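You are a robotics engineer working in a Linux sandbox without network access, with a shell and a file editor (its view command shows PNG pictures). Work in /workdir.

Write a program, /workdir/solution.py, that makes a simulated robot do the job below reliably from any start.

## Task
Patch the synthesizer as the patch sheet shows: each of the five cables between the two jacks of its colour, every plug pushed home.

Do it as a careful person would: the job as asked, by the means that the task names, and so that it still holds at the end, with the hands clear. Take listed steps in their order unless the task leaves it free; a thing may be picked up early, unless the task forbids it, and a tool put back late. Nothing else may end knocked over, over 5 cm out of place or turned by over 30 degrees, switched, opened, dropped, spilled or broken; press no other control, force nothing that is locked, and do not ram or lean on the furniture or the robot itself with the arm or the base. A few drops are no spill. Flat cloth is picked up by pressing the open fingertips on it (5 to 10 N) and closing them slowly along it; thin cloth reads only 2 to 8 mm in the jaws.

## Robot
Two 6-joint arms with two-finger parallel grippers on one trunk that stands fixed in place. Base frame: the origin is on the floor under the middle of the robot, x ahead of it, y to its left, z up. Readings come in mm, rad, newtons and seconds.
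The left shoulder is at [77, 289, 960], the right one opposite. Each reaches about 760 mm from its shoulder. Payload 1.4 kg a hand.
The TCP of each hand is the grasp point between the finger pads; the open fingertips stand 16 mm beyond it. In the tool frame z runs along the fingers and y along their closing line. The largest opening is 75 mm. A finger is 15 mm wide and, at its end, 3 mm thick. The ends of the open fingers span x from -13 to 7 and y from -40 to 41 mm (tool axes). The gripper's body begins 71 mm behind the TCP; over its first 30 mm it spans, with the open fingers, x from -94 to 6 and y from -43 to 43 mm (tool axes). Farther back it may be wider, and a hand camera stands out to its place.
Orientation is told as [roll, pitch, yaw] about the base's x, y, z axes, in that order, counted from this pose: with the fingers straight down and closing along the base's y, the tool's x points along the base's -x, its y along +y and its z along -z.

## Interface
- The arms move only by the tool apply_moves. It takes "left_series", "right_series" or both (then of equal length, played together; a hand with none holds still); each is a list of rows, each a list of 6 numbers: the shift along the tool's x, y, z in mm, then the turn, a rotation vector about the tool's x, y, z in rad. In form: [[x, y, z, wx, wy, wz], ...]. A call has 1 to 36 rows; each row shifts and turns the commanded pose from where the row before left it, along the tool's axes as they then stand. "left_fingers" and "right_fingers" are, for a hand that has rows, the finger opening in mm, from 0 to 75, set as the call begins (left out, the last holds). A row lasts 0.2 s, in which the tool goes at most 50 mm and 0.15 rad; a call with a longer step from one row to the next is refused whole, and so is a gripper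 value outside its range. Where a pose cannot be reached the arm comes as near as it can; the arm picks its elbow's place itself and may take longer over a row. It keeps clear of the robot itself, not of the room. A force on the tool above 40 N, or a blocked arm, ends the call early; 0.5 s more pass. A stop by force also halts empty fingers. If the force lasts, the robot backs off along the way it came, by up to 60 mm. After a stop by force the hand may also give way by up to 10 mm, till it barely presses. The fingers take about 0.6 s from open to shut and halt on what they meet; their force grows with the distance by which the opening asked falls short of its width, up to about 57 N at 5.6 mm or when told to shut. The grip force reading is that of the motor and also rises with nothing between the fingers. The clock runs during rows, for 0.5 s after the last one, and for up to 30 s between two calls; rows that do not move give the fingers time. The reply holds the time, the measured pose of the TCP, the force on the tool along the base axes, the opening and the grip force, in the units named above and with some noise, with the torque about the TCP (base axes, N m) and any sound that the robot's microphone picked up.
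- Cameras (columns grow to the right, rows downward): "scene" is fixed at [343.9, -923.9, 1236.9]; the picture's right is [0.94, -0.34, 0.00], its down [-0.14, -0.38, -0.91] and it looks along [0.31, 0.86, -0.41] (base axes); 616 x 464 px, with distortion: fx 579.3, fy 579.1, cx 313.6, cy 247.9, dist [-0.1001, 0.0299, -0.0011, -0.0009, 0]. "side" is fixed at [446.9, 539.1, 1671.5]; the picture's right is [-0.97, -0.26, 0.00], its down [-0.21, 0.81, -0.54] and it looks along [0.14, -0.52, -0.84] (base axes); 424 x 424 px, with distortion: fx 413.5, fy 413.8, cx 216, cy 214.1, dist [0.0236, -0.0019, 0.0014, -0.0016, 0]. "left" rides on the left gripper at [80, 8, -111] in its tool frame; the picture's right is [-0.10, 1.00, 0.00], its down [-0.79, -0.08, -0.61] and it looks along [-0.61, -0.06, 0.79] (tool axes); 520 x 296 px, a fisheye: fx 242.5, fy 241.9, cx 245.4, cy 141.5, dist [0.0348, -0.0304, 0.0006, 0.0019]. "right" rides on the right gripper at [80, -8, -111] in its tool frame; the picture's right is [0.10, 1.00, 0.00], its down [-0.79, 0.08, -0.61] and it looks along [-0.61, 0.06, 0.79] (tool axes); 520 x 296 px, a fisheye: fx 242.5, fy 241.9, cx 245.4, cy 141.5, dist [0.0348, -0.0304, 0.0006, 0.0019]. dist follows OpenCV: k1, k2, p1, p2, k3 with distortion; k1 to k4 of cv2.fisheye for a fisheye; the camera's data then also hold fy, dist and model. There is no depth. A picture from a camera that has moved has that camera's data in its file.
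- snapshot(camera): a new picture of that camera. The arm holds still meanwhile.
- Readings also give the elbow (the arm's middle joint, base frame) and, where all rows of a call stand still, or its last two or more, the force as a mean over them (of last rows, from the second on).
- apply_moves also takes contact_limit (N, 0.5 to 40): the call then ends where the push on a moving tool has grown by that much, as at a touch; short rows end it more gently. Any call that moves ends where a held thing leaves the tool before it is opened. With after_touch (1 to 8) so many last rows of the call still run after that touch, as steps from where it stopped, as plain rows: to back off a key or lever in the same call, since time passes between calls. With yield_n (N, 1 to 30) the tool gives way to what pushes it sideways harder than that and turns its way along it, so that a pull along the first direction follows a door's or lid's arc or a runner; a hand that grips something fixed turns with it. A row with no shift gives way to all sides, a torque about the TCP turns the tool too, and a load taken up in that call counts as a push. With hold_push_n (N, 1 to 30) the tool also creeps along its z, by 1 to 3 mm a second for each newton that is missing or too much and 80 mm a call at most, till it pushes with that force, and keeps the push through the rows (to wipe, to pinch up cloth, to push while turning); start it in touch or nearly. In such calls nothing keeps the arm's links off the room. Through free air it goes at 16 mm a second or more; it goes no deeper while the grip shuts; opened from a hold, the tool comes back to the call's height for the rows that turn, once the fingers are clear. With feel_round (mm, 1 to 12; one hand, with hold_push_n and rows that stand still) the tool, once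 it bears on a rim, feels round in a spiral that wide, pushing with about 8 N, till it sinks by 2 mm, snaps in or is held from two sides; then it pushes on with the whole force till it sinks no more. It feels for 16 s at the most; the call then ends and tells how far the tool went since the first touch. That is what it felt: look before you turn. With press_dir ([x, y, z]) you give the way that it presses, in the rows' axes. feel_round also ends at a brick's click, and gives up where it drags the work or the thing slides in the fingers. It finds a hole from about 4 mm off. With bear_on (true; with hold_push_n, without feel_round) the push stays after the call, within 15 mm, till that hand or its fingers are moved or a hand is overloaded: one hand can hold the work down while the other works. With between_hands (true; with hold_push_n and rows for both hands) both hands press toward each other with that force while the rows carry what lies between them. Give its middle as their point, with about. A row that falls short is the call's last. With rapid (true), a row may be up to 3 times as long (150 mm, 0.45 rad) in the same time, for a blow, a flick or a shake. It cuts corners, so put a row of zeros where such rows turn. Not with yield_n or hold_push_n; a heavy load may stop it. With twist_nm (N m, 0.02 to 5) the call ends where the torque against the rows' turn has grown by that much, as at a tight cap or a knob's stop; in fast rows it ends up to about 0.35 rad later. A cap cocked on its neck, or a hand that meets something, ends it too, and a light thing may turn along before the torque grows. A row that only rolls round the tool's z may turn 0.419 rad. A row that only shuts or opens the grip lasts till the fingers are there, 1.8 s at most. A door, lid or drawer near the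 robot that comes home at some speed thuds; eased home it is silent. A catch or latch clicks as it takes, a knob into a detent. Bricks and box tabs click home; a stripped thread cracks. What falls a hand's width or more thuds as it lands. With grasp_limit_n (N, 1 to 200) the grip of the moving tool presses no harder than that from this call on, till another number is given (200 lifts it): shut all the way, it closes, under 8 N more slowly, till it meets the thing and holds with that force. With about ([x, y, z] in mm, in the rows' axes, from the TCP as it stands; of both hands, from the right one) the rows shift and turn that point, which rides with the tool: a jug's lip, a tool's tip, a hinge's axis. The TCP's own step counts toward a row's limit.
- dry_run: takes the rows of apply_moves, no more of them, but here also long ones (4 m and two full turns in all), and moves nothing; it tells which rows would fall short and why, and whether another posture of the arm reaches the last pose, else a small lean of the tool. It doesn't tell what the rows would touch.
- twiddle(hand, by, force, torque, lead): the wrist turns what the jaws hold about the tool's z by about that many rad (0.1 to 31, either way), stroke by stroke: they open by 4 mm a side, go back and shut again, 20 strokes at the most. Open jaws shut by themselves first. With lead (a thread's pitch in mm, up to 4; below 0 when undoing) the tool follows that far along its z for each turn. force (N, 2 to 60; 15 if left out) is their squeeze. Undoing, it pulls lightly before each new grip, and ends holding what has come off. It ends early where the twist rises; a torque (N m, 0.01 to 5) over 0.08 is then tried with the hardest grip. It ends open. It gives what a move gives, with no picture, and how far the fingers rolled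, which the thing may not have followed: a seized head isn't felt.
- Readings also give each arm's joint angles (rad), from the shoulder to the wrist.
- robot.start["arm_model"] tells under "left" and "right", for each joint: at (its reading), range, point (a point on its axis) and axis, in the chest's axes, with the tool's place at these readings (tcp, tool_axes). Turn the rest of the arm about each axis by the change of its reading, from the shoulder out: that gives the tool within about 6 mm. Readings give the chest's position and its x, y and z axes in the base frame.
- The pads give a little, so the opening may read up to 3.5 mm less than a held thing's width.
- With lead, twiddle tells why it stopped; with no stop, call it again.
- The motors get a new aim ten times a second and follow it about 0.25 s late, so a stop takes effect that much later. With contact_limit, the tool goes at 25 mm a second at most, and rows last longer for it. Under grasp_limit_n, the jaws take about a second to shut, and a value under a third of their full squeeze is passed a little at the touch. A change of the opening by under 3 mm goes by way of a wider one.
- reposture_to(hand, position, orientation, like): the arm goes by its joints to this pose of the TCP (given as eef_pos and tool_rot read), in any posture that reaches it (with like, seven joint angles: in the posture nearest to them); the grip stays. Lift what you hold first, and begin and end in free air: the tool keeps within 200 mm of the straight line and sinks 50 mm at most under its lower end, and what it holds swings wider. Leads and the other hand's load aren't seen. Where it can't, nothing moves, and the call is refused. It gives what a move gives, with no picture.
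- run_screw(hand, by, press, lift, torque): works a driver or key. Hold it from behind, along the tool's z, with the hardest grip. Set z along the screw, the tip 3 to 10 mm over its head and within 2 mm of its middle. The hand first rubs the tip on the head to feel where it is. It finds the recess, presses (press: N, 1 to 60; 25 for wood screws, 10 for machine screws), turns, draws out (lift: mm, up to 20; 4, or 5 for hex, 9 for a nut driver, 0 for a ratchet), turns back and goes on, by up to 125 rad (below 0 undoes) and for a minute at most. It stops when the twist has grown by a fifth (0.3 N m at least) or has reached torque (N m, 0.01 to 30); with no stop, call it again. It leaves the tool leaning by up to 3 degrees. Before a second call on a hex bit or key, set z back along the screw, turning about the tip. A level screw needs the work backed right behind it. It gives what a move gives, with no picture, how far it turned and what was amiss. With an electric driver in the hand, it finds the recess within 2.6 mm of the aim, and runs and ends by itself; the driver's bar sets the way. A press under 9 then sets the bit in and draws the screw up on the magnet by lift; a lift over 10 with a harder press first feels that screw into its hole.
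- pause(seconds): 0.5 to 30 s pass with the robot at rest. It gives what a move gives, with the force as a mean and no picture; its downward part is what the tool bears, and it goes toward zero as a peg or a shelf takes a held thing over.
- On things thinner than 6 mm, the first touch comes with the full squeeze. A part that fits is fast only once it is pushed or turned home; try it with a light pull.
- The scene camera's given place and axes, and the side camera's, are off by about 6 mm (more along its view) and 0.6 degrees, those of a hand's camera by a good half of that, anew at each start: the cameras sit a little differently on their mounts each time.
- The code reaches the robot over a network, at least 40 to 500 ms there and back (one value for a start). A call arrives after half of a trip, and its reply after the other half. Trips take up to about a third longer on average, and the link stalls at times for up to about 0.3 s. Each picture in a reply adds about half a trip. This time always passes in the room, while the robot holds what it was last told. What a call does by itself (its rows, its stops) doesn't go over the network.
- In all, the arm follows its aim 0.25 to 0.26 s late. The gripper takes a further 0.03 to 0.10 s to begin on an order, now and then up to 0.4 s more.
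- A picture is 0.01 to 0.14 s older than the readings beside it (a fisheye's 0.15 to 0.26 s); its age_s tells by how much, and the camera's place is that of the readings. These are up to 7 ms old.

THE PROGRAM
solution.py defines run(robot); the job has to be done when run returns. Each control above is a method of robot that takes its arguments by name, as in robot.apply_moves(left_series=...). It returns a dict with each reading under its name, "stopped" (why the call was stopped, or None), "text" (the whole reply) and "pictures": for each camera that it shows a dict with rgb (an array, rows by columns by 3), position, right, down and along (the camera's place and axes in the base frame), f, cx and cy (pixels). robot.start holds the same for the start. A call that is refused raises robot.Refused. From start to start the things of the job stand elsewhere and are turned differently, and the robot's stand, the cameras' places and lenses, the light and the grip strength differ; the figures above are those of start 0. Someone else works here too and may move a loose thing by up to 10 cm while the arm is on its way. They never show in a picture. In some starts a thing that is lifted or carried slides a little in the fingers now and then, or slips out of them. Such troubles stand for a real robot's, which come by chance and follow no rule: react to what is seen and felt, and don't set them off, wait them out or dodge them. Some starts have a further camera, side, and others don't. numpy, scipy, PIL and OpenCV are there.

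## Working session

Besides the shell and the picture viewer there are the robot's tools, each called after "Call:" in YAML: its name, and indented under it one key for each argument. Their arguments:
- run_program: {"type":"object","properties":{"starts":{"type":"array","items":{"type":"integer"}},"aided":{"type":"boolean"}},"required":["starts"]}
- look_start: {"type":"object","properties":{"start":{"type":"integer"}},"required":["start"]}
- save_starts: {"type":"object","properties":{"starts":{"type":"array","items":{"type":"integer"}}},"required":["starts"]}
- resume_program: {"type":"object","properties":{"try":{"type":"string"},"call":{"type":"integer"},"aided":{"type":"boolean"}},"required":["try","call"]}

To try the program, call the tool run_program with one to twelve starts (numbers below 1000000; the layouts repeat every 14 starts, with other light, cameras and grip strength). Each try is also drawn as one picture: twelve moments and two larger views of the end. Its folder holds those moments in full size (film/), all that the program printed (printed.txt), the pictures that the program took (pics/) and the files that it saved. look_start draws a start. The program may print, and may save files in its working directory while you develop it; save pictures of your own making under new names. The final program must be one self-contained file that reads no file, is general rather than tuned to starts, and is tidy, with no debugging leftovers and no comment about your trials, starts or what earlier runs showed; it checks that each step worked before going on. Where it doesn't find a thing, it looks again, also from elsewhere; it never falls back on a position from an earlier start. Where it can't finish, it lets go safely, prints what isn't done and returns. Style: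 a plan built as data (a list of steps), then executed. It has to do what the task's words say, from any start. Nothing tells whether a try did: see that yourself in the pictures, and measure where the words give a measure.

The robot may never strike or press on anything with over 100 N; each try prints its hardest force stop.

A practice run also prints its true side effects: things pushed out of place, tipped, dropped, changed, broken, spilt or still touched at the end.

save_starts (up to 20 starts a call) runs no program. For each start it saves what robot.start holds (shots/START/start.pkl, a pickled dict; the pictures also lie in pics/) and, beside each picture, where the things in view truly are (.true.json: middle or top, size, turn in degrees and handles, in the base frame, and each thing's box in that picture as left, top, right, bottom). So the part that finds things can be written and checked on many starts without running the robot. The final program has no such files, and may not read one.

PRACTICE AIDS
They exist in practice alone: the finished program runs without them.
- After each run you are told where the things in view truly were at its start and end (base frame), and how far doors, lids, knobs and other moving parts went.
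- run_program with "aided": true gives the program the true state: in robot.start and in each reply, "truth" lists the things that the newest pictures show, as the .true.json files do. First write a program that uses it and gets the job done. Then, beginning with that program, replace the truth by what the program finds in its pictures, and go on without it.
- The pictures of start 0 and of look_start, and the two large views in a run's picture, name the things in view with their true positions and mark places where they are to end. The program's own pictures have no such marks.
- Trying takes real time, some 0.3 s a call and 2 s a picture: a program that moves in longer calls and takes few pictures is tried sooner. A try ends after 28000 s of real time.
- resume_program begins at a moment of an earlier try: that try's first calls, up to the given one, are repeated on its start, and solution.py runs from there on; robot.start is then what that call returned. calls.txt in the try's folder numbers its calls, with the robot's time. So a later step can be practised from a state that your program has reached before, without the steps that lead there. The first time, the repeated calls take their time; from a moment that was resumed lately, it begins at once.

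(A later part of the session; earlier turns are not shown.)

```bash
cd /workdir && ls && wc -l src/* && cat src/d_world.py
```

```text
dev
pics
runs
shots
solution.py
src
start0
   162 src/a_geo.py
   266 src/b_cam.py
   214 src/c_arm.py
   433 src/d_world.py
    47 src/e_sheet.py
   267 src/e_sight.py
    92 src/e_upright.py
   538 src/f_plan.py
   897 src/g_work.py
   115 src/z_run.py
  3031 total


# ---------------------------------------------------------------- the room

PIN, BODY, RELIEF = 14., 24., 10.
MIDDLE, PLUG_LENGTH = PIN + BODY / 2, PIN + BODY + RELIEF
PLUG_RADIUS, PIN_RADIUS, CABLE_RADIUS = 6., 1.75, 2.
HOME, ENTERED = -13.5, -8.  # the heights of a pin's tip over the panel: pushed home, and just standing by itself

# Boxes in the panel frame.
CASE = np.array([[-75., -172., -PANEL_HEIGHT], [79., 172., 3.]])
KNOBS = np.array([[42., -132., 0.], [68., 132., 17.]])
# Boxes in the table frame, which is where the panel stands at first.
MAT = np.array([[-95., -392., -200.], [260., 392., -PANEL_HEIGHT]])
TABLE = np.array([[-155., -900., -200.], [900., 900., -PANEL_HEIGHT - 9]])
BEYOND_MAT = np.array([[[270., -600., -60.], [600., 600., 200.]], [[230., 410., -60.], [600., 700., 50.]],
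                       [[230., -700., -60.], [600., -410., 50.]]])
# The robot's own trunk, in the base frame.
TRUNK = np.array([[[-150., -432., 795.], [172., 432., 860.]], [[10., 255., 860.], [110., 345., 1000.]],
                  [[10., -345., 860.], [110., -255., 1000.]]])


def box_distance(points, box):
    off = np.maximum(box[0] - points, points - box[1])
    return norm(np.maximum(off, 0)) + np.minimum(off.max(-1), 0)


def box_crossed(box, start, ends):
    """Whether the line from the start to each end passes through the box."""
    way = np.where(abs(ends - start) < 1e-9, 1e-9, ends - start)
    crossings = np.array([(corner - start) / way for corner in box])
    enter, leave = crossings.min(0).max(-1), crossings.max(0).min(-1)
    return (enter < leave) & (enter < 1) & (leave > 0)


def screened(panel, eye, points):
    """Whether the synthesizer or the robot's trunk stands between the eye and each point."""
    return (box_crossed(CASE + [[-1, -1, 0], [1, 1, -4]], panel.inv() @ eye, panel.inv() @ points)
            | box_crossed(TRUNK[0], eye, points))


def seated_box(jack):
    return jack_place(jack) + np.array([[-6.5, -6.5, 0], [6.5, 6.5, BODY + RELIEF + 1]])


def loop_box(jack):
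    """The room that the cable of a seated plug takes."""
    return jack_place(jack) + np.array([[-25., -35., -200.], [100., 35., 165.]])


@functools.lru_cache(maxsize=200)
def hand_shape(hand, opening):
    """Points that span the hand (tool frame), their radii, and which of them are fingertips."""
    fingers = np.concatenate([finger_corners(side, opening) for side in (-1, 1)], 1)
    fingers = np.concatenate([fingers, np.linspace(fingers[0], fingers[1], 5)[1:-1], fingers[1:3].mean(0)[None]])
    fingers = fingers.reshape(-1, 3)
    body = list(itertools.product((-94, -44, 6), (-43, 0, 43), (-71, -101)))
    stick = np.linspace([80, 8 if hand == "left" else -8, -121], [0, 0, -121], 5)
    wrist = [[-44, 0, z] for z in (-130, -165, -200)]
    points = np.concatenate([fingers, body, stick, wrist])
    radii = np.r_[np.zeros(len(fingers) + len(body)), 15, [6] * 4, 30, 34, 38]
    return points, radii, points[:, 2] > -30


def arm_shape(arm, q, opening):
    """Balls that cover the whole arm in the base frame, from the shoulder out."""
    tool, joints = forward(arm.hand, sagged(q, arm.errors))
    tool, joints = tool.shifted(arm.shift), joints + np.outer([0, .5, 1, 1], arm.shift)
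    points, radii, _ = hand_shape(arm.hand, round(opening))
    links = np.concatenate([np.linspace(a, b, 6) for a, b in zip(joints[:-1], joints[1:])])
    return np.concatenate([links, tool @ points]), np.r_[[42] * len(links), radii + 4]


def in_open_view(lens, pixels, margin):
    """Whether these pixels of a hand's camera lie inside its picture and clear of its own narrow fingers."""
    u, v = pixels[..., 0] - lens.c[0], pixels[..., 1] - lens.c[1]
    inside = (v > margin - lens.c[1]) & (np.hypot(u, v) < lens.f[0] - margin) & (v < lens.c[1] - margin)
    return inside & (v < -32 - margin + np.maximum(abs(u) - 30, 0) * 1.2)


class Bench:
    """What is known about the workplace, and the means to look and to travel in it."""

    def __init__(self, robot):
        self.robot, self.ear = robot, Ear()
        self.arms = {hand: Arm(robot, hand, self.ear, self.make_way) for hand in HANDS}
        self.fixed = [name for name in robot.start["pictures"] if name not in HANDS]
        self.face = Face()
        self.greys = {name: [] for name in robot.start["pictures"]}  # the mat's colour in each camera's pictures
        self.panel, self.table, self.calibrated = None, None, False
        self.hints = []  # postures from which the panel seemed to stand elsewhere, and where
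        self.seated = {}  # the colour in each jack that holds a plug
        self.holder = None  # the arm that holds a plug or a cable
        self.trail = []  # the way along which it has carried that

    def other(self, arm):
        return self.arms[HANDS[arm.hand == "left"]]

    @property
    def mat(self):
        return self.panel.p[2] - PANEL_HEIGHT

    # -- looking

    def picture(self, name):
        """A new picture, a hand's posed by its arm."""
        view = View(name, self.ear.listen(self.robot.snapshot(camera=name))["pictures"][name])
        if name in HANDS:
            view.pose = self.arms[name].pose @ self.arms[name].camera
        for arm in self.arms.values():
            view.hide_hand(arm.pose, arm.opening, 6 if arm.hand == name else 4)
        dump(view, self)  # DEV
        if self.panel:
            self.balance(view)
        return view

    def in_sight(self, view, points):
        return (view.sample(view.clear, view.project(points)) > 0) & ~screened(self.panel, view.pose.p, points)

    def balance(self, view):
        """Take the camera's colour cast out of a picture: the mat is grey."""
        points, greys = self.table @ plane_grid(*MAT.T[:2], 10, -PANEL_HEIGHT), self.greys[view.name]
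        rgb = view.sample(view.rgb, view.project(points))[self.in_sight(view, points)] + 1.
        if len(rgb) > 150:
            greys.append(np.median(rgb / rgb[:, 1:2], 0))
        view.grey, view.colours = np.median(greys or [view.grey], 0), {}

    def search_panel(self, view):
        """Look for the panel all over the picture: its pose in the base frame, or None."""
        middle = Pose([480, 0, SHOULDER["left"][2] - 170])
        turns = rad(np.arange(-90, 91, 5))
        _, pose = self.face.search(view, middle.inv() @ view.pose, 320, turns, (.84, .92, 1, 1.09, 1.2), 4.)
        _, pose = self.face.search(view, pose, 30, rad(np.arange(-4, 5, 2)), (.96, 1, 1.04))
        found = self.face.register(view, pose, (25, .02 if view.name in self.fixed else .1))
        log("search", view.name, found and len(found[2]))  # DEV
        if found is None or len(found[2]) < 8:
            return None
        panel = view.pose @ found[0].inv()
        return Pose(panel.p, rot([0, 0, azimuth(panel.R[:, 0])]))

    def find_panel(self, views):
        for view in itertools.chain(views, map(self.picture, HANDS)):
            self.panel = self.table = self.search_panel(view)
            if self.panel:
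                return
        raise Trouble("the synthesizer is not in sight")

    def look(self, arm):
        """A hand's picture, posed by the panel if that is in view. It shows also if the synthesizer has been moved."""
        view = self.picture(arm.hand)
        guess, found = self.panel.inv() @ view.pose, None

        def drift():
            """Where the picture puts the panel, against where it is thought to be: along the table, and otherwise."""
            d = (view.pose @ found[0].inv()).minus(self.panel)
            return max(norm(d[:2]), 150 * abs(d[5])), max(abs(d[2]), 150 * norm(d[3:5]))

        if self.calibrated:
            found = self.face.register(view, guess, (3, .02))
        if found is None or max(drift()) > 5:
            found = None
            if in_open_view(view, view.project(self.panel @ JACK_PLACES), 10).sum() > 5:
                margin, turns, scales = (120, range(-30, 31, 3), [1]) if self.calibrated else (60, range(-12, 13, 3), (.9, 1, 1.1))
                _, guess = self.face.search(view, guess, margin, rad(turns), scales)
                found = self.face.register(view, guess, (15, .1), (16, 10, 6, 3, 3))
            if found and self.calibrated and max(drift()) > 5:
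                log("DRIFT", drift(), len(found[2]))  # DEV
                if len(found[2]) < 12 or drift()[1] > 9:
                    return view
                if drift()[0] > 5:
                    self.suspect_move(arm, view.pose @ found[0].inv(), drift()[0] > 20 and len(found[2]) > 15)
        log("look", arm.hand, found and (len(found[2]), (view.pose @ found[0].inv()).minus(self.panel) * [1, 1, 1, 57.3, 57.3, 57.3]))  # DEV
        if found:
            seen, info, points = found
            if self.calibrated and drift()[0] > 12:
                return view
            if drift()[0] < 3.5:
                self.hints = []
            view.pose, view.doubt = self.panel @ seen, max(.6, 12 / (len(points) + 3))
            if len(points) >= (30 if self.face.learnt else 9) and not self.seated and not self.holder:
                self.face.learn(view, seen)
            if len(points) >= (10 if self.calibrated else 8) and not self.hints:
                arm.add_sighting(self.panel, seen, info)
        return view

    def suspect_move(self, arm, place, plain):
        """Take the synthesizer to stand at this new place if that is plain, or once three postures agree on it."""
        self.hints = [(q, hint) for q, hint in self.hints
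                      if norm(q - arm.q) > .3 and norm(hint.minus(place) * [1, 1, 0, 0, 0, 150]) < 6] + [(arm.q, place)]
        if plain or len(self.hints) > 2:
            log("MOVED", place.minus(self.panel))  # DEV
            self.panel, self.hints = Pose([*place.p[:2], self.panel.p[2]], rot([0, 0, azimuth(place.R[:, 0])])), []

    def settle_frames(self):
        """Fit the panel's place together with both arms' errors."""
        arms, n = list(self.arms.values()), len(ARM_SPREAD)

        def drift(z):
            return self.panel.nudged(np.r_[20 * z[:3], 0, 0, .04 * z[3]]) @ self.panel.inv()

        def misfit(z):
            return np.concatenate([z[:4]] + [arm.misfit(z[4 + i * n:4 + (i + 1) * n] * ARM_SPREAD, drift(z))
                                             for i, arm in enumerate(arms)])

        start = np.concatenate([np.zeros(4)] + [arm.errors / ARM_SPREAD for arm in arms])
        z = least_squares(misfit, start, loss="soft_l1", f_scale=2, max_nfev=15).x
        log("rms", np.std(misfit(z)))  # DEV
        shift = drift(z)
        for i, arm in enumerate(arms):
            arm.believe(z[4 + i * n:4 + (i + 1) * n] * ARM_SPREAD)
            for sighting in arm.sightings:
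                sighting[2] = shift @ sighting[2]
            log("errors", arm.hand, np.degrees(arm.errors[:6]), arm.errors[6:9], np.degrees(arm.errors[9:15]), arm.errors[15:], arm.shift)  # DEV
        self.panel = self.table = shift @ self.panel
        self.calibrated = True
        log("panel", self.panel.p, np.degrees(azimuth(self.panel.R[:, 0])), "TRUE", true_panel(self) and true_panel(self).p)  # DEV

    # -- room to move

    def clearance(self, arm, pose, opening):
        """How far the fingertips stay from the things on the table, and the rest of the hand from the table too."""
        points, radii, tips = hand_shape(arm.hand, round(opening))
        things = ((self.table, [MAT, TABLE, *BEYOND_MAT]), (self.panel, [CASE, KNOBS, *map(seated_box, self.seated)]))
        gaps = np.hstack([box_distance((frame.inv() @ pose @ points)[:, None], np.swapaxes(boxes, 0, 1)) for frame, boxes in things])
        return gaps[tips, 2:].min(), (gaps.min(1) - radii)[~tips].min()

    def off_loops(self, arm, pose, opening):
        """How far the hand stays from the cables that stand up from the panel."""
        points, radii, _ = hand_shape(arm.hand, round(opening))
        local = self.panel.inv() @ pose @ points
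        return min([(box_distance(local, loop_box(jack)) - radii).min() for jack in self.seated], default=99.)

    def off_trunk(self, arm, q, opening):
        balls, radii = (part[9:] for part in arm_shape(arm, q, opening))
        return (box_distance(balls[:, None], TRUNK.swapaxes(0, 1)).min(1) - radii).min()

    def off_other_arm(self, arm, q, opening):
        other = self.other(arm)
        (mine, r), (theirs, s) = arm_shape(arm, q, opening), arm_shape(other, other.q, other.opening)
        r, s = (radii + 10 * (radii > 30) for radii in (r, s))  # the wrist's motors stand out
        return (cdist(mine, theirs) - r[:, None] - s).min()

    def links_apart(self, arm, q, other_q):
        """How far each arm's links stay from the other arm in these postures."""
        (mine, r), (theirs, s) = arm_shape(arm, q, 20), arm_shape(self.other(arm), other_q, 20)
        return (cdist(mine, theirs) - r[:, None] - s - 20)[(r > 30)[:, None] | (s > 30)].min()

    def can_take(self, arm, pose, opening, spare=3., margin=.03):
        """Whether the arm reaches this pose clear of the trunk."""
        q = arm.joints(pose, spare, margin)
        return q is not None and self.off_trunk(arm, q, opening) > 4

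    def raised(self, arm, pose, height, opening):
        """A pose so much higher, pitched up or drawn in as far as the arm needs it."""
        outward = heading(azimuth(pose.p - SHOULDER[arm.hand]))
        for pitch, back in itertools.product((0, .15, .3, .5, .8), (0, 30, -30, 60, 100)):
            tried = Pose(pose.p + height * UP - back * outward, rot(pitch * np.cross(outward, UP)) @ pose.R)
            if self.can_take(arm, tried, opening):
                return tried
        return pose

    def route(self, arm, target, opening, load=None):
        """Poses that lead to the target clear of everything: straight, by the joints, over the top or round the front."""
        start = arm.aim

        def by_joints(a, b):
            qa, qb = (inverse(arm.hand, pose)[0] for pose in (a, b))
            if qa is None or qb is None:
                return between(a, b)
            n = int(max(abs(qb - qa).max() / .08, len(between(a, b))))
            return [forward(arm.hand, q)[0] for q in np.linspace(qa, qb, n + 2)[1:]]

        def gaps(pose):
            points = self.panel.inv() @ pose @ np.array([[0, 0, 16], [0, 0, 16] if load is None else load])
            over_plugs = box_distance(points, CASE + [[0, 0, 0], [0, 0, 45 if self.seated else 15]]).min()
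            return np.array([min(*self.clearance(arm, pose, opening), points[:, 2].min() + PANEL_HEIGHT),
                             over_plugs + 10, self.off_loops(arm, pose, opening) - 20])

        def brushing(path):
            """How much too near the path comes to the standing cables; without end if it comes near anything else."""
            worst = 0.
            for pose in path[len(path) // 2:] + path[:len(path) // 2]:
                short = np.min([[25] * 3] + [g - 2 + .35 * norm(pose.p - p) for p, g in ends], 0) - gaps(pose)
                if short[:2].max() > 0:
                    return np.inf
                worst = max(worst, short[2])
            return worst

        def possible(pose):
            q = arm.joints(pose, 0.5, 0.01)
            return q is not None and self.off_trunk(arm, q, opening) >= 0 and self.off_other_arm(arm, q, opening) >= apart

        def legs(pose):
            """Ways out from an end of the route: their lengths, how much they brush, and their poses."""
            yield 0, 0, [pose]
            for rise, front in [(50, 0), (100, 0), (160, 0)] + [(15, 45), (15, 90), (70, 120), (240, 0)] * bool(self.seated):
                leg = between(pose, self.raised(arm, pose.shifted(-front * self.panel.R[:, 0]), rise, opening))
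                if all(map(possible, leg)):
                    yield np.hypot(rise, front), brushing(leg), [pose] + leg

        def paths():
            """The possible ones, by length and brushing; the middle of each is worked out only when its turn comes."""
            queue, count = [], itertools.count()
            for (length, worst, out), (more, other, back), middle in itertools.product(legs(start), legs(target), (between, by_joints)):
                base = (length + more) / 20
                heapq.heappush(queue, (base + max(worst, other), next(count), base, None, middle, out, back))
            while queue:
                cost, _, base, path, middle, out, back = heapq.heappop(queue)
                if cost == np.inf:
                    return
                if path is None:
                    path = middle(out[-1], back[-1])
                    heapq.heappush(queue, (max(cost, base + brushing(path)), next(count), base, path, middle, out, back))
                elif all(map(possible, path[len(path) // 2:] + path[:len(path) // 2])):
                    if cost - base > 10: log("brushing route", round(cost - base))  # DEV
                    yield out[1:] + path + back[-2::-1]

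        ends, last = [(pose.p, gaps(pose)) for pose in (start, target)], arm.joints(target, 0.5, 0.01)
        if last is None:
            return None
        apart = np.clip(min(self.off_other_arm(arm, q, opening) for q in (arm.q, last)) - 8, 12, 26)
        return next((path for path in itertools.islice(paths(), 6 * possible(target)) if not arm.objection(path)), None)

    def travel(self, arm, target, fingers=None, load=None):
        path = self.route(arm, target, arm.opening if fingers is None else fingers, load)
        if path is None:
            raise Trouble(f"the {arm.hand} arm finds no free way")
        if arm is self.holder:
            self.trail += path
            arm.follow(path, 22, rest=2)
        else:
            arm.play(path, fingers, rest=2)
        if norm(arm.reading.p - arm.command.p) > (16 if norm(arm.force) > 6 else 25):
            arm.reset_command()
            raise Snagged(f"something holds the {arm.hand} arm back")

    def make_way(self, arm, poses):
        """Park the other arm if it is idle and stands in this one's way."""
        other, q = self.other(arm), arm.joints(poses[-1], -3, -.02)
        if other is not self.holder and q is not None and self.off_other_arm(arm, arm.q, 20) < 110:
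            if self.off_other_arm(arm, q, 12) < 12 or "other arm" in arm.objection(poses):
                self.park(other)

    def park(self, arm):
        side = 1 if arm.hand == "left" else -1
        place = Pose([320, side * 460, self.panel.p[2] + 190], tool_axes(side * .4, 0))
        if norm(arm.pose.p - place.p) > 40:
            self.travel(arm, place)

    # -- places to look from

    def viewpoints(self, arm, spot, worth):
        """Poses of this arm that show a spot, the best first.

        worth(eyes, jacks) rates the camera's places, given how many jacks each has in view.
        """
        outward, options = azimuth(spot - SHOULDER[arm.hand]), []
        places = np.array(list(itertools.product(range(-210, 121, 30), range(-210, 211, 30), (60, 100, 140, 190))), float)
        places += [spot[0], spot[1], self.panel.p[2]]
        over_case = box_distance(self.panel.inv() @ places * [1, 1, 0], CASE) < 40
        places = places[~over_case | (places[:, 2] > self.panel.p[2] + 80)]
        jacks, start = self.panel @ JACK_PLACES, self.panel.inv() @ spot
        screens = [CASE - [[0, 0, 0], [0, 0, 4]]] + [seated_box(jack) for jack in self.seated]
        screens = [box for box in screens if box_distance(start, box) > 0]
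        for yaw, tilt in itertools.product(outward + rad(np.arange(-75, 76, 15)), rad([-15, 0, 15, 30, 45])):
            axes = tool_axes(yaw, tilt)
            eyes, turn = places + axes @ arm.camera.p, axes @ arm.camera.R
            seen = in_open_view(arm.lens, arm.lens.lens((spot - eyes) @ turn), 35)
            tools, eyes = places[seen], eyes[seen]
            shown = in_open_view(arm.lens, arm.lens.lens((jacks - eyes[:, None]) @ turn), 15).sum(1)
            hidden = sum(box_crossed(box, start, self.panel.inv() @ eyes) for box in screens) + box_crossed(TRUNK[0], spot, eyes)
            values = worth(eyes, shown) * .2 ** hidden / norm(spot - SHOULDER[arm.hand]) ** 2
            options += [(values[i], Pose(tools[i], axes)) for i in np.flatnonzero(values > 0)]
        for value, pose in sorted(options, key=lambda option: -option[0]):
            if (self.off_loops(arm, pose, 10) > 15 and self.can_take(arm, pose, 10, 10, .1)
                    and min(self.clearance(arm, pose, 10)) > 35):
                yield value, pose

    def sees_past_holder(self, arm, camera, spot):
        """Whether the hand that holds a plug leaves the spot and enough of the panel in this camera's view."""
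        points = np.vstack([spot, self.panel @ JACK_PLACES])
        lines = self.holder.pose.inv() @ np.linspace(points, camera.p, 60)
        shown = in_open_view(arm.lens, arm.lens.project(points, camera), 15) & ~inside_hand(lines, 12, 2).any(0)
        return shown[0] and shown.sum() > 5

    def view_from_best(self, arms, spot, worth):
        """Take one of these arms to the best place to look at the spot from, and look."""
        options = heapq.merge(*[zip(self.viewpoints(arm, spot, worth), itertools.repeat(arm)) for arm in arms],
                              key=lambda option: -option[0][0])
        tries = 0
        for (_, pose), arm in options:
            if self.holder and not self.sees_past_holder(arm, pose @ arm.camera, spot):
                continue
            try:
                if not self.holder:
                    self.park(self.other(arm))
                if self.off_other_arm(arm, arm.joints(pose), 10) > 35:
                    self.travel(arm, pose)
                    if arm.opening > 12:
                        arm.play([], fingers=0, rest=3)
                    return self.look(arm)
            except Trouble:
                tries += 1
                if tries > 10:
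                    break
        return None

    def calibrate(self, arm):
        """Show the panel to the hand's camera from postures that differ as much as they can."""
        jacks, options, visited = self.panel @ JACK_PLACES, [], []
        for x, y, z, yaw, tilt in itertools.product(
                (-130, -80, -30, 20), range(-180, 181, 60), (85, 120), range(-80, 81, 40), (-5, 15, 35, 55)):
            pose = self.panel @ Pose([x, y, z], tool_axes(rad(yaw), rad(tilt)))
            camera = pose @ arm.camera
            shown = in_open_view(arm.lens, arm.lens.project(jacks, camera), 22)
            fineness = (shown * (camera.p[2] - jacks[:, 2]) / norm(jacks - camera.p) ** 2).sum()
            if (shown.sum() >= 9 and fineness > .018 and self.can_take(arm, pose, 12, 25, .17)
                    and min(self.clearance(arm, pose, 12)) > 45):
                options.append((pose, arm.joints(pose), shown.sum(), fineness))
        self.park(self.other(arm))
        while options and len(arm.sightings) < 5 and len(visited) < 16:
            if visited:
                options.sort(key=lambda o: min(norm(o[1] - q) for q in visited) * (o[2] * o[3]) ** .5)
            else:
                options.sort(key=lambda o: o[2] + 60 * o[3])
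            pose, q, *_ = options.pop()
            path = self.route(arm, pose, 12)
            if path:
                visited.append(q)
                arm.play(path, 0, rest=2)
                self.look(arm)
        if len(arm.sightings) < 3:
            raise Trouble(f"the {arm.hand} camera cannot make out the panel")
```

```bash
cd /workdir && cat src/a_geo.py src/c_arm.py src/z_run.py
```

```text
"""Patch the synthesizer as its patch sheet shows.

Lengths are mm and angles rad, unless a name or comment says degrees. The panel frame has its origin on the
panel in the middle of the OUT row; x points to the knobs, y to the left, z up.
"""
import contextlib
import functools
import heapq
import itertools
from collections import Counter, namedtuple

import cv2
import numpy as np
from scipy import ndimage
from scipy.optimize import least_squares
from scipy.spatial import KDTree
from scipy.spatial.distance import cdist
from scipy.spatial.transform import Rotation

HANDS = ("left", "right")
UP = np.array([0., 0., 1.])
DOWN_POSE = np.diag([-1., 1., -1.])
rad = np.radians


class Trouble(Exception):
    """A step did not work."""


class Blocked(Trouble):
    """A step cannot be done as things lie now."""


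class Snagged(Trouble):
    """A carried cable is caught."""


# ---------------------------------------------------------------- geometry

def unit(v):
    v = np.asarray(v, float)
    return v / np.maximum(np.linalg.norm(v, axis=-1, keepdims=True), 1e-12)


def norm(v):
    return np.linalg.norm(v, axis=-1)


def rot(v):
    angle = np.sqrt(v[0] ** 2 + v[1] ** 2 + v[2] ** 2)
    if angle < 1e-12:
        return np.eye(3)
    k = np.array([[0, -v[2], v[1]], [v[2], 0, -v[0]], [-v[1], v[0], 0]]) / angle
    return np.eye(3) + np.sin(angle) * k + (1 - np.cos(angle)) * k @ k


def rotvec(R):
    return Rotation.from_matrix(R).as_rotvec()


def wrap(angle):
    return (angle + np.pi) % (2 * np.pi) - np.pi


def heading(angle):
    return np.array([np.cos(angle), np.sin(angle), 0.])


def azimuth(v):
    return np.arctan2(v[1], v[0])


class Pose:
    """A rigid transform."""

    def __init__(self, p=(0, 0, 0), R=None):
        self.p = np.array(p, float)
        self.R = np.eye(3) if R is None else R

    def __matmul__(self, other):
        if isinstance(other, Pose):
            return Pose(self.p + self.R @ other.p, self.R @ other.R)
        return np.asarray(other, float) @ self.R.T + self.p

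    def inv(self):
        return Pose(-self.p @ self.R, self.R.T)

    def shifted(self, by):
        return Pose(self.p + by, self.R)

    def nudged(self, d):
        """Shifted by d[:3] and turned about its own origin by d[3:], both in the parent's axes."""
        return Pose(self.p + d[:3], rot(d[3:]) @ self.R)

    def minus(self, other):
        return np.r_[self.p - other.p, rotvec(self.R @ other.R.T)]


def tool_axes(yaw, tilt):
    """Fingers closing level, turned to the heading yaw and tilted from straight down toward it."""
    return rot([0, 0, yaw]) @ rot([0, -tilt, 0]) @ DOWN_POSE


# ---------------------------------------------------------------- arm kinematics

SHOULDER = {"left": np.array([60., 300., 960.]), "right": np.array([60., -300., 960.])}
JOINT_RANGE = np.array([[-2.58, 2.58], [-1.535, 2.059], [0.035, 3.054],
                        [-1.535, 1.535], [-1.535, 1.535], [-2.059, 2.059]])
UPPER_ARM, FOREARM, WRIST_LINK, WRIST_TO_TCP = 264., np.array([-60., 0., 245.]), 74., np.array([44., 0., 166.3])


def forward(hand, q):
    """The tool's pose, and the places of shoulder, elbow, wrist pitch joint and wrist centre."""
    A = rot([0, 0, q[0]])
    points = [SHOULDER[hand] + A @ [20, 0, 0]]
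    for angle, link in zip(q[1:4], ([0, 0, UPPER_ARM], FOREARM, [0, 0, WRIST_LINK])):
        A = A @ rot([0, angle, 0])
        points.append(points[-1] + A @ link)
    A = A @ rot([-q[4], 0, 0]) @ rot([0, 0, q[5]])
    return Pose(points[-1] + A @ WRIST_TO_TCP, A), np.array(points)


def inverse(hand, pose):
    """Joint angles for a pose (None if too far) and the reach that is left over."""
    wrist = pose.p - pose.R @ WRIST_TO_TCP - SHOULDER[hand]
    swing = azimuth(wrist)
    out, side, z = heading(swing), heading(swing + np.pi / 2), pose.R[:, 2]
    link = unit(z - side * (z @ side))
    joint = wrist - WRIST_LINK * link
    r, h = joint @ out - 20, joint[2]
    span, a, b = np.hypot(r, h), UPPER_ARM, norm(FOREARM)
    if not 60 < span < a + b:
        return None, a + b - span
    lift = np.arctan2(r, h) - np.arccos((a * a + span * span - b * b) / (2 * a * span))
    elbow = np.pi - np.arccos((a * a + b * b - span * span) / (2 * a * b)) + np.arctan2(-FOREARM[0], FOREARM[2])
    x0 = np.cross(side, link)
    roll = np.arctan2(pose.R[:, 0] @ np.cross(z, x0), pose.R[:, 0] @ x0)
    pitch = wrap(np.arctan2(link @ out, link[2]) - lift - elbow)
    return np.array([swing, lift, elbow, pitch, np.arcsin(np.clip(z @ side, -1, 1)), roll]), a + b - span


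def within_range(q, margin):
    return q is not None and bool(np.all((q > JOINT_RANGE[:, 0] + margin) & (q < JOINT_RANGE[:, 1] - margin)))


# Sections of a finger: z, x from, x to, thickness (tool axes).
FINGER = ((16, -5, 6, 3), (-25, -43, 7, 14), (-52, -72, 7, 26), (-54, -94, 7, 28), (-70, -94, 7, 28))


def finger_corners(side, opening):
    return np.array([[[x, side * (opening / 2 + y), z] for x in (x0, x1) for y in (0, thick)]
                     for z, x0, x1, thick in FINGER], float)


def inside_hand(points, opening, margin):
    """Which points (tool frame) lie in the fingers or the gripper's body."""
    x, y, z = np.moveaxis(points, -1, 0)
    levels, backs, fronts, thick = np.array(FINGER[::-1], float).T
    inner = np.where(z > levels[0], opening / 2 - margin, -1)
    return ((z < levels[-1] + margin) & (z > -200) & (x < np.interp(z, levels, fronts) + margin)
            & (x > np.interp(z, levels, backs) - 1.4 * margin)
            & (abs(y) > inner) & (abs(y) < opening / 2 + np.interp(z, levels, thick) + margin))

# ---------------------------------------------------------------- arms

# What is unknown about an arm: six joint offsets, the camera's seat (six numbers), the sag of three joints,
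# and a shift of the whole arm.
ARM_SPREAD = np.r_[rad([.4, .4, .3, 3.2, 3.2, 3.2]), [3.] * 3, [rad(.35)] * 3, [rad(.35)] * 3, [2.5] * 3]
ZEROED_AT = np.array([0, .4, 1.5, np.pi - 1.9, 0, 0])  # the posture in which the offsets do not shift the tool
PLAY = np.diag([.6] * 3 + [rad(.2)] * 3) ** 2
STIFFNESS = 1000 * np.array([250., 400., 250., 14., 17., 17.])  # of the joints, in N mm a rad
STILL, FULL_GRIP = [0.] * 6, 200


def tool_reading(reply, hand):
    turn = Rotation.from_euler("xyz", reply[hand + "_tool_rot"]).as_matrix()
    return Pose(reply[hand + "_eef_pos"], turn @ DOWN_POSE)


def sagged(q, errors):
    """The true joint angles behind the read ones."""
    lean = np.sin(np.cumsum(q[1:4]))
    load = np.array([lean @ [1, .7, .3], lean @ [0, .7, .3], lean[2]])
    return q + errors[:6] + np.r_[0, errors[12:15] * load, 0, 0]


def arm_shift(errors):
    wrist = np.r_[0, 0, 0, errors[3:6]]
    return forward("left", ZEROED_AT)[0].p - forward("left", ZEROED_AT + wrist)[0].p + errors[15:]


def between(a, b, step=35., turn=0.11):
    """Poses from a (left out) straight to b."""
    d = b.minus(a)
    n = max(1, int(np.ceil(max(norm(d[:3]) / step, norm(d[3:]) / turn))))
    return [a.nudged(d * (i + 1) / n) for i in range(n)]


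class Ear:
    """Keeps the time, and counts the plugs that are home by their sounds: a snap in, a pop out."""

    def __init__(self):
        self.snaps, self.home, self.time = 0, 0, 0.

    def listen(self, reply):
        self.time = reply.get("t") or self.time
        for line in reply["text"].splitlines():
            if line.startswith("heard"):
                self.snaps += line.count("snap")
                self.home += line.count("snap") - line.count("pop")
        return reply


class Arm:
    """One arm, moved in true poses: its joint errors are learnt from where its camera sees the panel."""

    def __init__(self, robot, hand, ear, make_way):
        self.robot, self.hand, self.ear, self.make_way = robot, hand, ear, make_way
        self.sightings = []
        self.believe(np.zeros(len(ARM_SPREAD)))
        self.read(robot.start)
        self.lens = View(hand, robot.start["pictures"][hand])
        self.mount = self.reading.inv() @ self.lens.given
        self.reset_command()

    def believe(self, errors):
        self.errors, self.shift = errors, arm_shift(errors)

    def read(self, reply):
        hand = self.hand
        self.angles = j = [float(angle) for angle in reply[hand + "_joint angles"]]
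        mirror = -1 if hand == "left" else 1
        self.q = np.array([mirror * j[0], j[1], j[3], j[4], mirror * (np.pi / 2 - j[5]), mirror * j[6]])
        self.reading = tool_reading(reply, hand)
        self.force = np.array(reply[hand + "_ft_force"], float)
        self.opening = reply[hand + "_gripper_width"]

    def reset_command(self):
        """Make the place where the hand is its command, from which the next rows count."""
        self.command = self.reading
        turn = Rotation.from_matrix(self.reading.R @ DOWN_POSE.T).as_euler("xyz")
        with contextlib.suppress(self.robot.Refused):
            self.read(self.ear.listen(self.robot.reposture_to(
                hand=self.hand, position=self.reading.p.tolist(), orientation=turn.tolist(), like=self.angles)))

    def true_pose(self, q, reading, errors, shift):
        return (forward(self.hand, sagged(q, errors))[0] @ forward(self.hand, q)[0].inv() @ reading).shifted(shift)

    @property
    def pose(self):
        return self.true_pose(self.q, self.reading, self.errors, self.shift)

    @property
    def aim(self):
        """The true pose that the present command stands for."""
        return self.true_pose(self.q, self.command, self.errors, self.shift)

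    @property
    def camera(self):
        """The camera's pose in the tool frame."""
        return self.mount.nudged(self.errors[6:12])

    def joints(self, pose, spare=3., margin=0.03):
        """The joint readings that put the tool at this true pose; None where it is out of reach."""
        model, reach = inverse(self.hand, pose.shifted(-self.shift))
        if model is None or reach < spare:
            return None
        real, real_reach = inverse(self.hand, pose)
        unsteady = .3 * max(real_reach - reach - 3, 0)  # near full stretch, the more so the more the two differ
        if min(real_reach, reach - unsteady) < spare or not within_range(real, margin):
            return None
        q = 2 * model - sagged(model, self.errors)
        q += model - sagged(q, self.errors)
        return q if within_range(q, margin) and q[2] > 0.24 + 3 * margin else None

    def misfit(self, errors, drift=Pose()):
        """How far the pictures disagree with these errors, in units of their uncertainty, if the panel drifts so."""
        camera, shift = self.mount.nudged(errors[6:12]), arm_shift(errors)
        return np.concatenate([errors / ARM_SPREAD] + [
            weight @ ((drift @ panel).inv() @ self.true_pose(q, reading, errors, shift) @ camera).minus(seen)
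            for q, reading, panel, seen, weight in self.sightings])

    def add_sighting(self, panel, seen, info):
        """Learn from a picture that was taken from the pose seen in the panel frame."""
        weight = np.linalg.cholesky(np.linalg.inv(np.linalg.inv(info + 1e-4 * np.eye(6)) + PLAY)).T
        self.sightings = self.sightings[:6] + self.sightings[6:][-14:] + [[self.q, self.reading, panel, seen, weight]]
        self.believe(ARM_SPREAD * least_squares(lambda z: self.misfit(z * ARM_SPREAD), self.errors / ARM_SPREAD,
                                                loss="soft_l1", f_scale=2, max_nfev=4).x)

    def rows(self, commands):
        """The rows that lead from the present command through these."""
        return [[float(v) for v in np.r_[(b.p - a.p) @ a.R, rotvec(a.R.T @ b.R)]]
                for a, b in zip([self.command] + commands, commands)]

    def nearest_joints(self, pose):
        """The joint readings that come nearest to a pose which may be a little out of reach; None if it is far out."""
        inward = unit(SHOULDER[self.hand] - pose.p)
        for drawn_in in (0, 2, 5, 9):
            q = self.joints(pose.shifted(drawn_in * inward), -3, -.12)
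            if q is not None:
                return np.clip(q, JOINT_RANGE[:, 0] + .005, JOINT_RANGE[:, 1] - .005)
        return None

    def commands(self, poses):
        """The commands, a row apart, that take the tool through these true poses."""
        commands = [self.command]
        for pose in poses:
            q = self.nearest_joints(pose)
            if q is not None:
                commands += between(commands[-1], forward(self.hand, q)[0], 48, 0.145)
            elif pose is poses[-1]:
                raise Trouble(f"the {self.hand} arm cannot reach its way")
        return commands[1:]

    def objection(self, poses):
        """What the robot itself has against this way; empty if nothing."""
        commands = self.commands(poses)
        rows = self.rows(commands[::-1 - len(commands) // 36][::-1])
        try:
            text = self.ear.listen(self.robot.dry_run(**{self.hand + "_series": rows}))["text"]
        except self.robot.Refused:
            return ""
        return text if "fall short" in text else ""

    def play(self, poses, fingers=None, rest=1, **options):
        """Go through these true poses, a row each, and stand still for some more."""
        if poses:
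            self.make_way(self, poses)
        commands = self.commands(poses)
        rows = self.rows(commands) + [STILL] * rest
        options.update({} if fingers is None else {self.hand + "_fingers": float(fingers)})
        for first in range(0, len(rows), 36):
            try:
                reply = self.robot.apply_moves(**{self.hand + "_series": rows[first:first + 36]}, **options)
            except self.robot.Refused as refusal:
                self.reset_command()
                raise Trouble(f"a move was refused: {refusal}")
            self.read(self.ear.listen(reply))
            log(f"  {self.hand} t={reply['t']} rows={len(rows)} at={self.pose.p} err={self.reading.p - ([self.command] + commands)[-1].p} F={self.force} w={self.opening} {options} g={reply[self.hand + '_grip_force']} {reply['stopped'] or ''}")  # DEV
            if reply["stopped"] or "out of reach" in reply["text"]:
                self.reset_command()
                if reply["stopped"] or commands and norm(commands[-1].p - self.reading.p) > 12:
                    raise Trouble(f"the {self.hand} arm was stopped: {reply['stopped'] or 'out of reach'}")
                return
        self.command = commands[-1] if commands else self.command

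    def follow(self, poses, step, **options):
        """Go through these poses in steps of at most this length."""
        self.play([pose for a, b in zip([self.aim] + poses, poses) for pose in between(a, b, step)], **options)

    def line(self, target, step=35., **options):
        self.follow([target], step, **options)

    def grip(self, opening, limit=FULL_GRIP):
        self.play([], fingers=opening, rest=5 + 2 * (limit < FULL_GRIP), grasp_limit_n=limit)

    def approach(self, target, way, tolerance, trim=0.):
        """Come to a pose, always along the same way, till it is met. Gives the shift that the command needs."""
        for _ in range(3):
            lead_in = between(self.aim, target.shifted(trim + 12 * way), 15)
            self.play(lead_in + [target.shifted(trim + d * way) for d in (8, 5, 2, 0)], rest=2)
            error = target.p - self.pose.p
            trim = trim + .8 * error
            if norm(error - way * (error @ way)) < tolerance:
                break
        return trim

    def pressing(self, pose, point, force):
        """The pose to command so that the soft joints, at this pose, press a point of the tool straight down."""
        q = self.nearest_joints(pose)
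        if q is None:
            raise Trouble(f"the {self.hand} arm cannot reach its way")
        heights = [(forward(self.hand, q + d)[0] @ point)[2] for d in np.vstack([np.zeros(6), 1e-4 * np.eye(6)])]
        bend = -force * (np.array(heights[1:]) - heights[0]) / 1e-4 / STIFFNESS
        poses = (forward(self.hand, q + share * bend)[0] @ forward(self.hand, q)[0].inv() @ pose for share in (1, .7, .4))
        return next((bent for bent in poses if self.joints(bent, 0, 0) is not None), pose)


# ---------------------------------------------------------------- the plan

Step = namedtuple("Step", "text action colour jack")
MOST_TRIES, MOST_TO_BRING_OUT = 26, 8  # for each cable
MOST_TIME = 5000.  # seconds


def prepare(bench):
    """Find the synthesizer, calibrate both arms on it, see where the cables lie and read the sheet."""
    first_views = [bench.picture(name) for name in bench.fixed]
    bench.find_panel(first_views)
    for view in first_views:
        bench.balance(view)
    for arm in bench.arms.values():
        bench.calibrate(arm)
    bench.settle_frames()
    bench.patch = bench.read_sheet(first_views + bench.survey())
    bench.behind = {colour for colour in bench.patch if all(map(bench.lies_behind, bench.lying[colour]))}
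    bench.order = cable_order(bench)


def loose_side(bench, colour):
    """How far to the left of the panel's middle a cable's loose plugs lie."""
    return np.mean([bench.from_above(plug.middle)[1] for plug in bench.lying[colour]] or [0])


def cable_order(bench):
    """The cables on the side that those from behind will span, the inner one first; then those; then the rest."""
    side = np.sign(sum(jack_place(jack)[1] for colour in bench.behind for jack in bench.patch[colour]) or 1)
    beside = sorted(set(bench.patch) - bench.behind, key=lambda colour: abs(loose_side(bench, colour)))
    first = [colour for colour in beside if side * loose_side(bench, colour) > 0]
    return list(dict.fromkeys(first + sorted(bench.behind) + beside))


def make_plan(bench):
    """The steps that are left.

    Cables are brought out from behind the synthesizer while the panel is bare. Then it goes cable by cable, the
    nearer jack first; but an IN jack waits for the OUT jack that it would bar. A look at all plugs comes last.
    """
    wanted, plan = {}, []
    for colour in bench.order:
        side = np.sign(loose_side(bench, colour))
        for jack in sorted(bench.patch[colour], key=lambda jack: -side * jack_place(jack)[1]):
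            if jack not in bench.home:
                wanted[jack] = colour
        if colour in bench.behind:
            outer = max(bench.patch[colour], key=lambda jack: abs(jack_place(jack)[1]))
            plan.append(Step(f"the {colour} cable out from behind the synthesizer", bench.bring_out, colour, outer))
    while wanted:
        jack = next(jack for jack in wanted if jack[0] == "OUT" or ("OUT", jack[1]) not in wanted)
        colour = wanted.pop(jack)
        plan.append(Step(f"a {colour} plug into {jack[0]} jack {jack[1] + 1}", bench.plug_in, colour, jack))
    if plan or not bench.checked:
        plan.append(Step("a look at all plugs", bench.check_all, None, None))
    return plan


def postpone(bench, colour):
    """Let the next unfinished cable go first."""
    order = bench.order
    later = [other for other in order[order.index(colour) + 1:] if not bench.home.issuperset(bench.patch[other])]
    if later:
        order.remove(colour)
        order.insert(order.index(later[0]) + 1, colour)


def attempt(bench, step):
    """Try a step once, and clear up if it fails. Tells whether it is done."""
    try:
        return step.action(step.colour, step.jack)
    except (Trouble, ArithmeticError, LookupError, ValueError, TypeError, AttributeError) as trouble:
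        log("TROUBLE", trouble, "" if isinstance(trouble, Trouble) else __import__("traceback").format_exc())  # DEV
        print(f"{step.text}: {trouble}")
        bench.recover(step.colour, step.jack, isinstance(trouble, Snagged))
        bench.setbacks[step.colour] += 1
        if step.action == bench.plug_in and (isinstance(trouble, Blocked) or bench.setbacks[step.colour] % 5 == 0):
            postpone(bench, step.colour)
        return False


def carry_out(bench, plan, tries):
    """Do the steps in turn, till one is not done or undoes an earlier one."""
    for step in plan:
        checkpoint(bench, tries)  # DEV
        log("=========", step.text)  # DEV
        done = attempt(bench, step)
        tries[step.colour] += 1
        if tries[step.colour] >= MOST_TO_BRING_OUT:
            bench.behind.discard(step.colour)
        if tries[step.colour] >= MOST_TRIES and step.colour in bench.order and not done:
            bench.order.remove(step.colour)
        if not bench.review() or not done:
            return


def work(bench, tries):
    while bench.ear.time < MOST_TIME and (plan := make_plan(bench)):
        carry_out(bench, plan, tries)


def run(robot):
    bench = Patcher(robot)
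    try:
        prepare(bench)
        work(bench, Counter())
    except Trouble as trouble:
        print(trouble)
    if bench.panel:
        bench.free_hands()
    left = [f"a {colour} plug into {row} jack {column + 1}" for colour, jacks in bench.patch.items()
            for row, column in jacks if (row, column) not in bench.home]
    print("Not done: " + "; ".join(left or ["the whole patch"]) if left or not bench.patch else "All plugs are home.")
```

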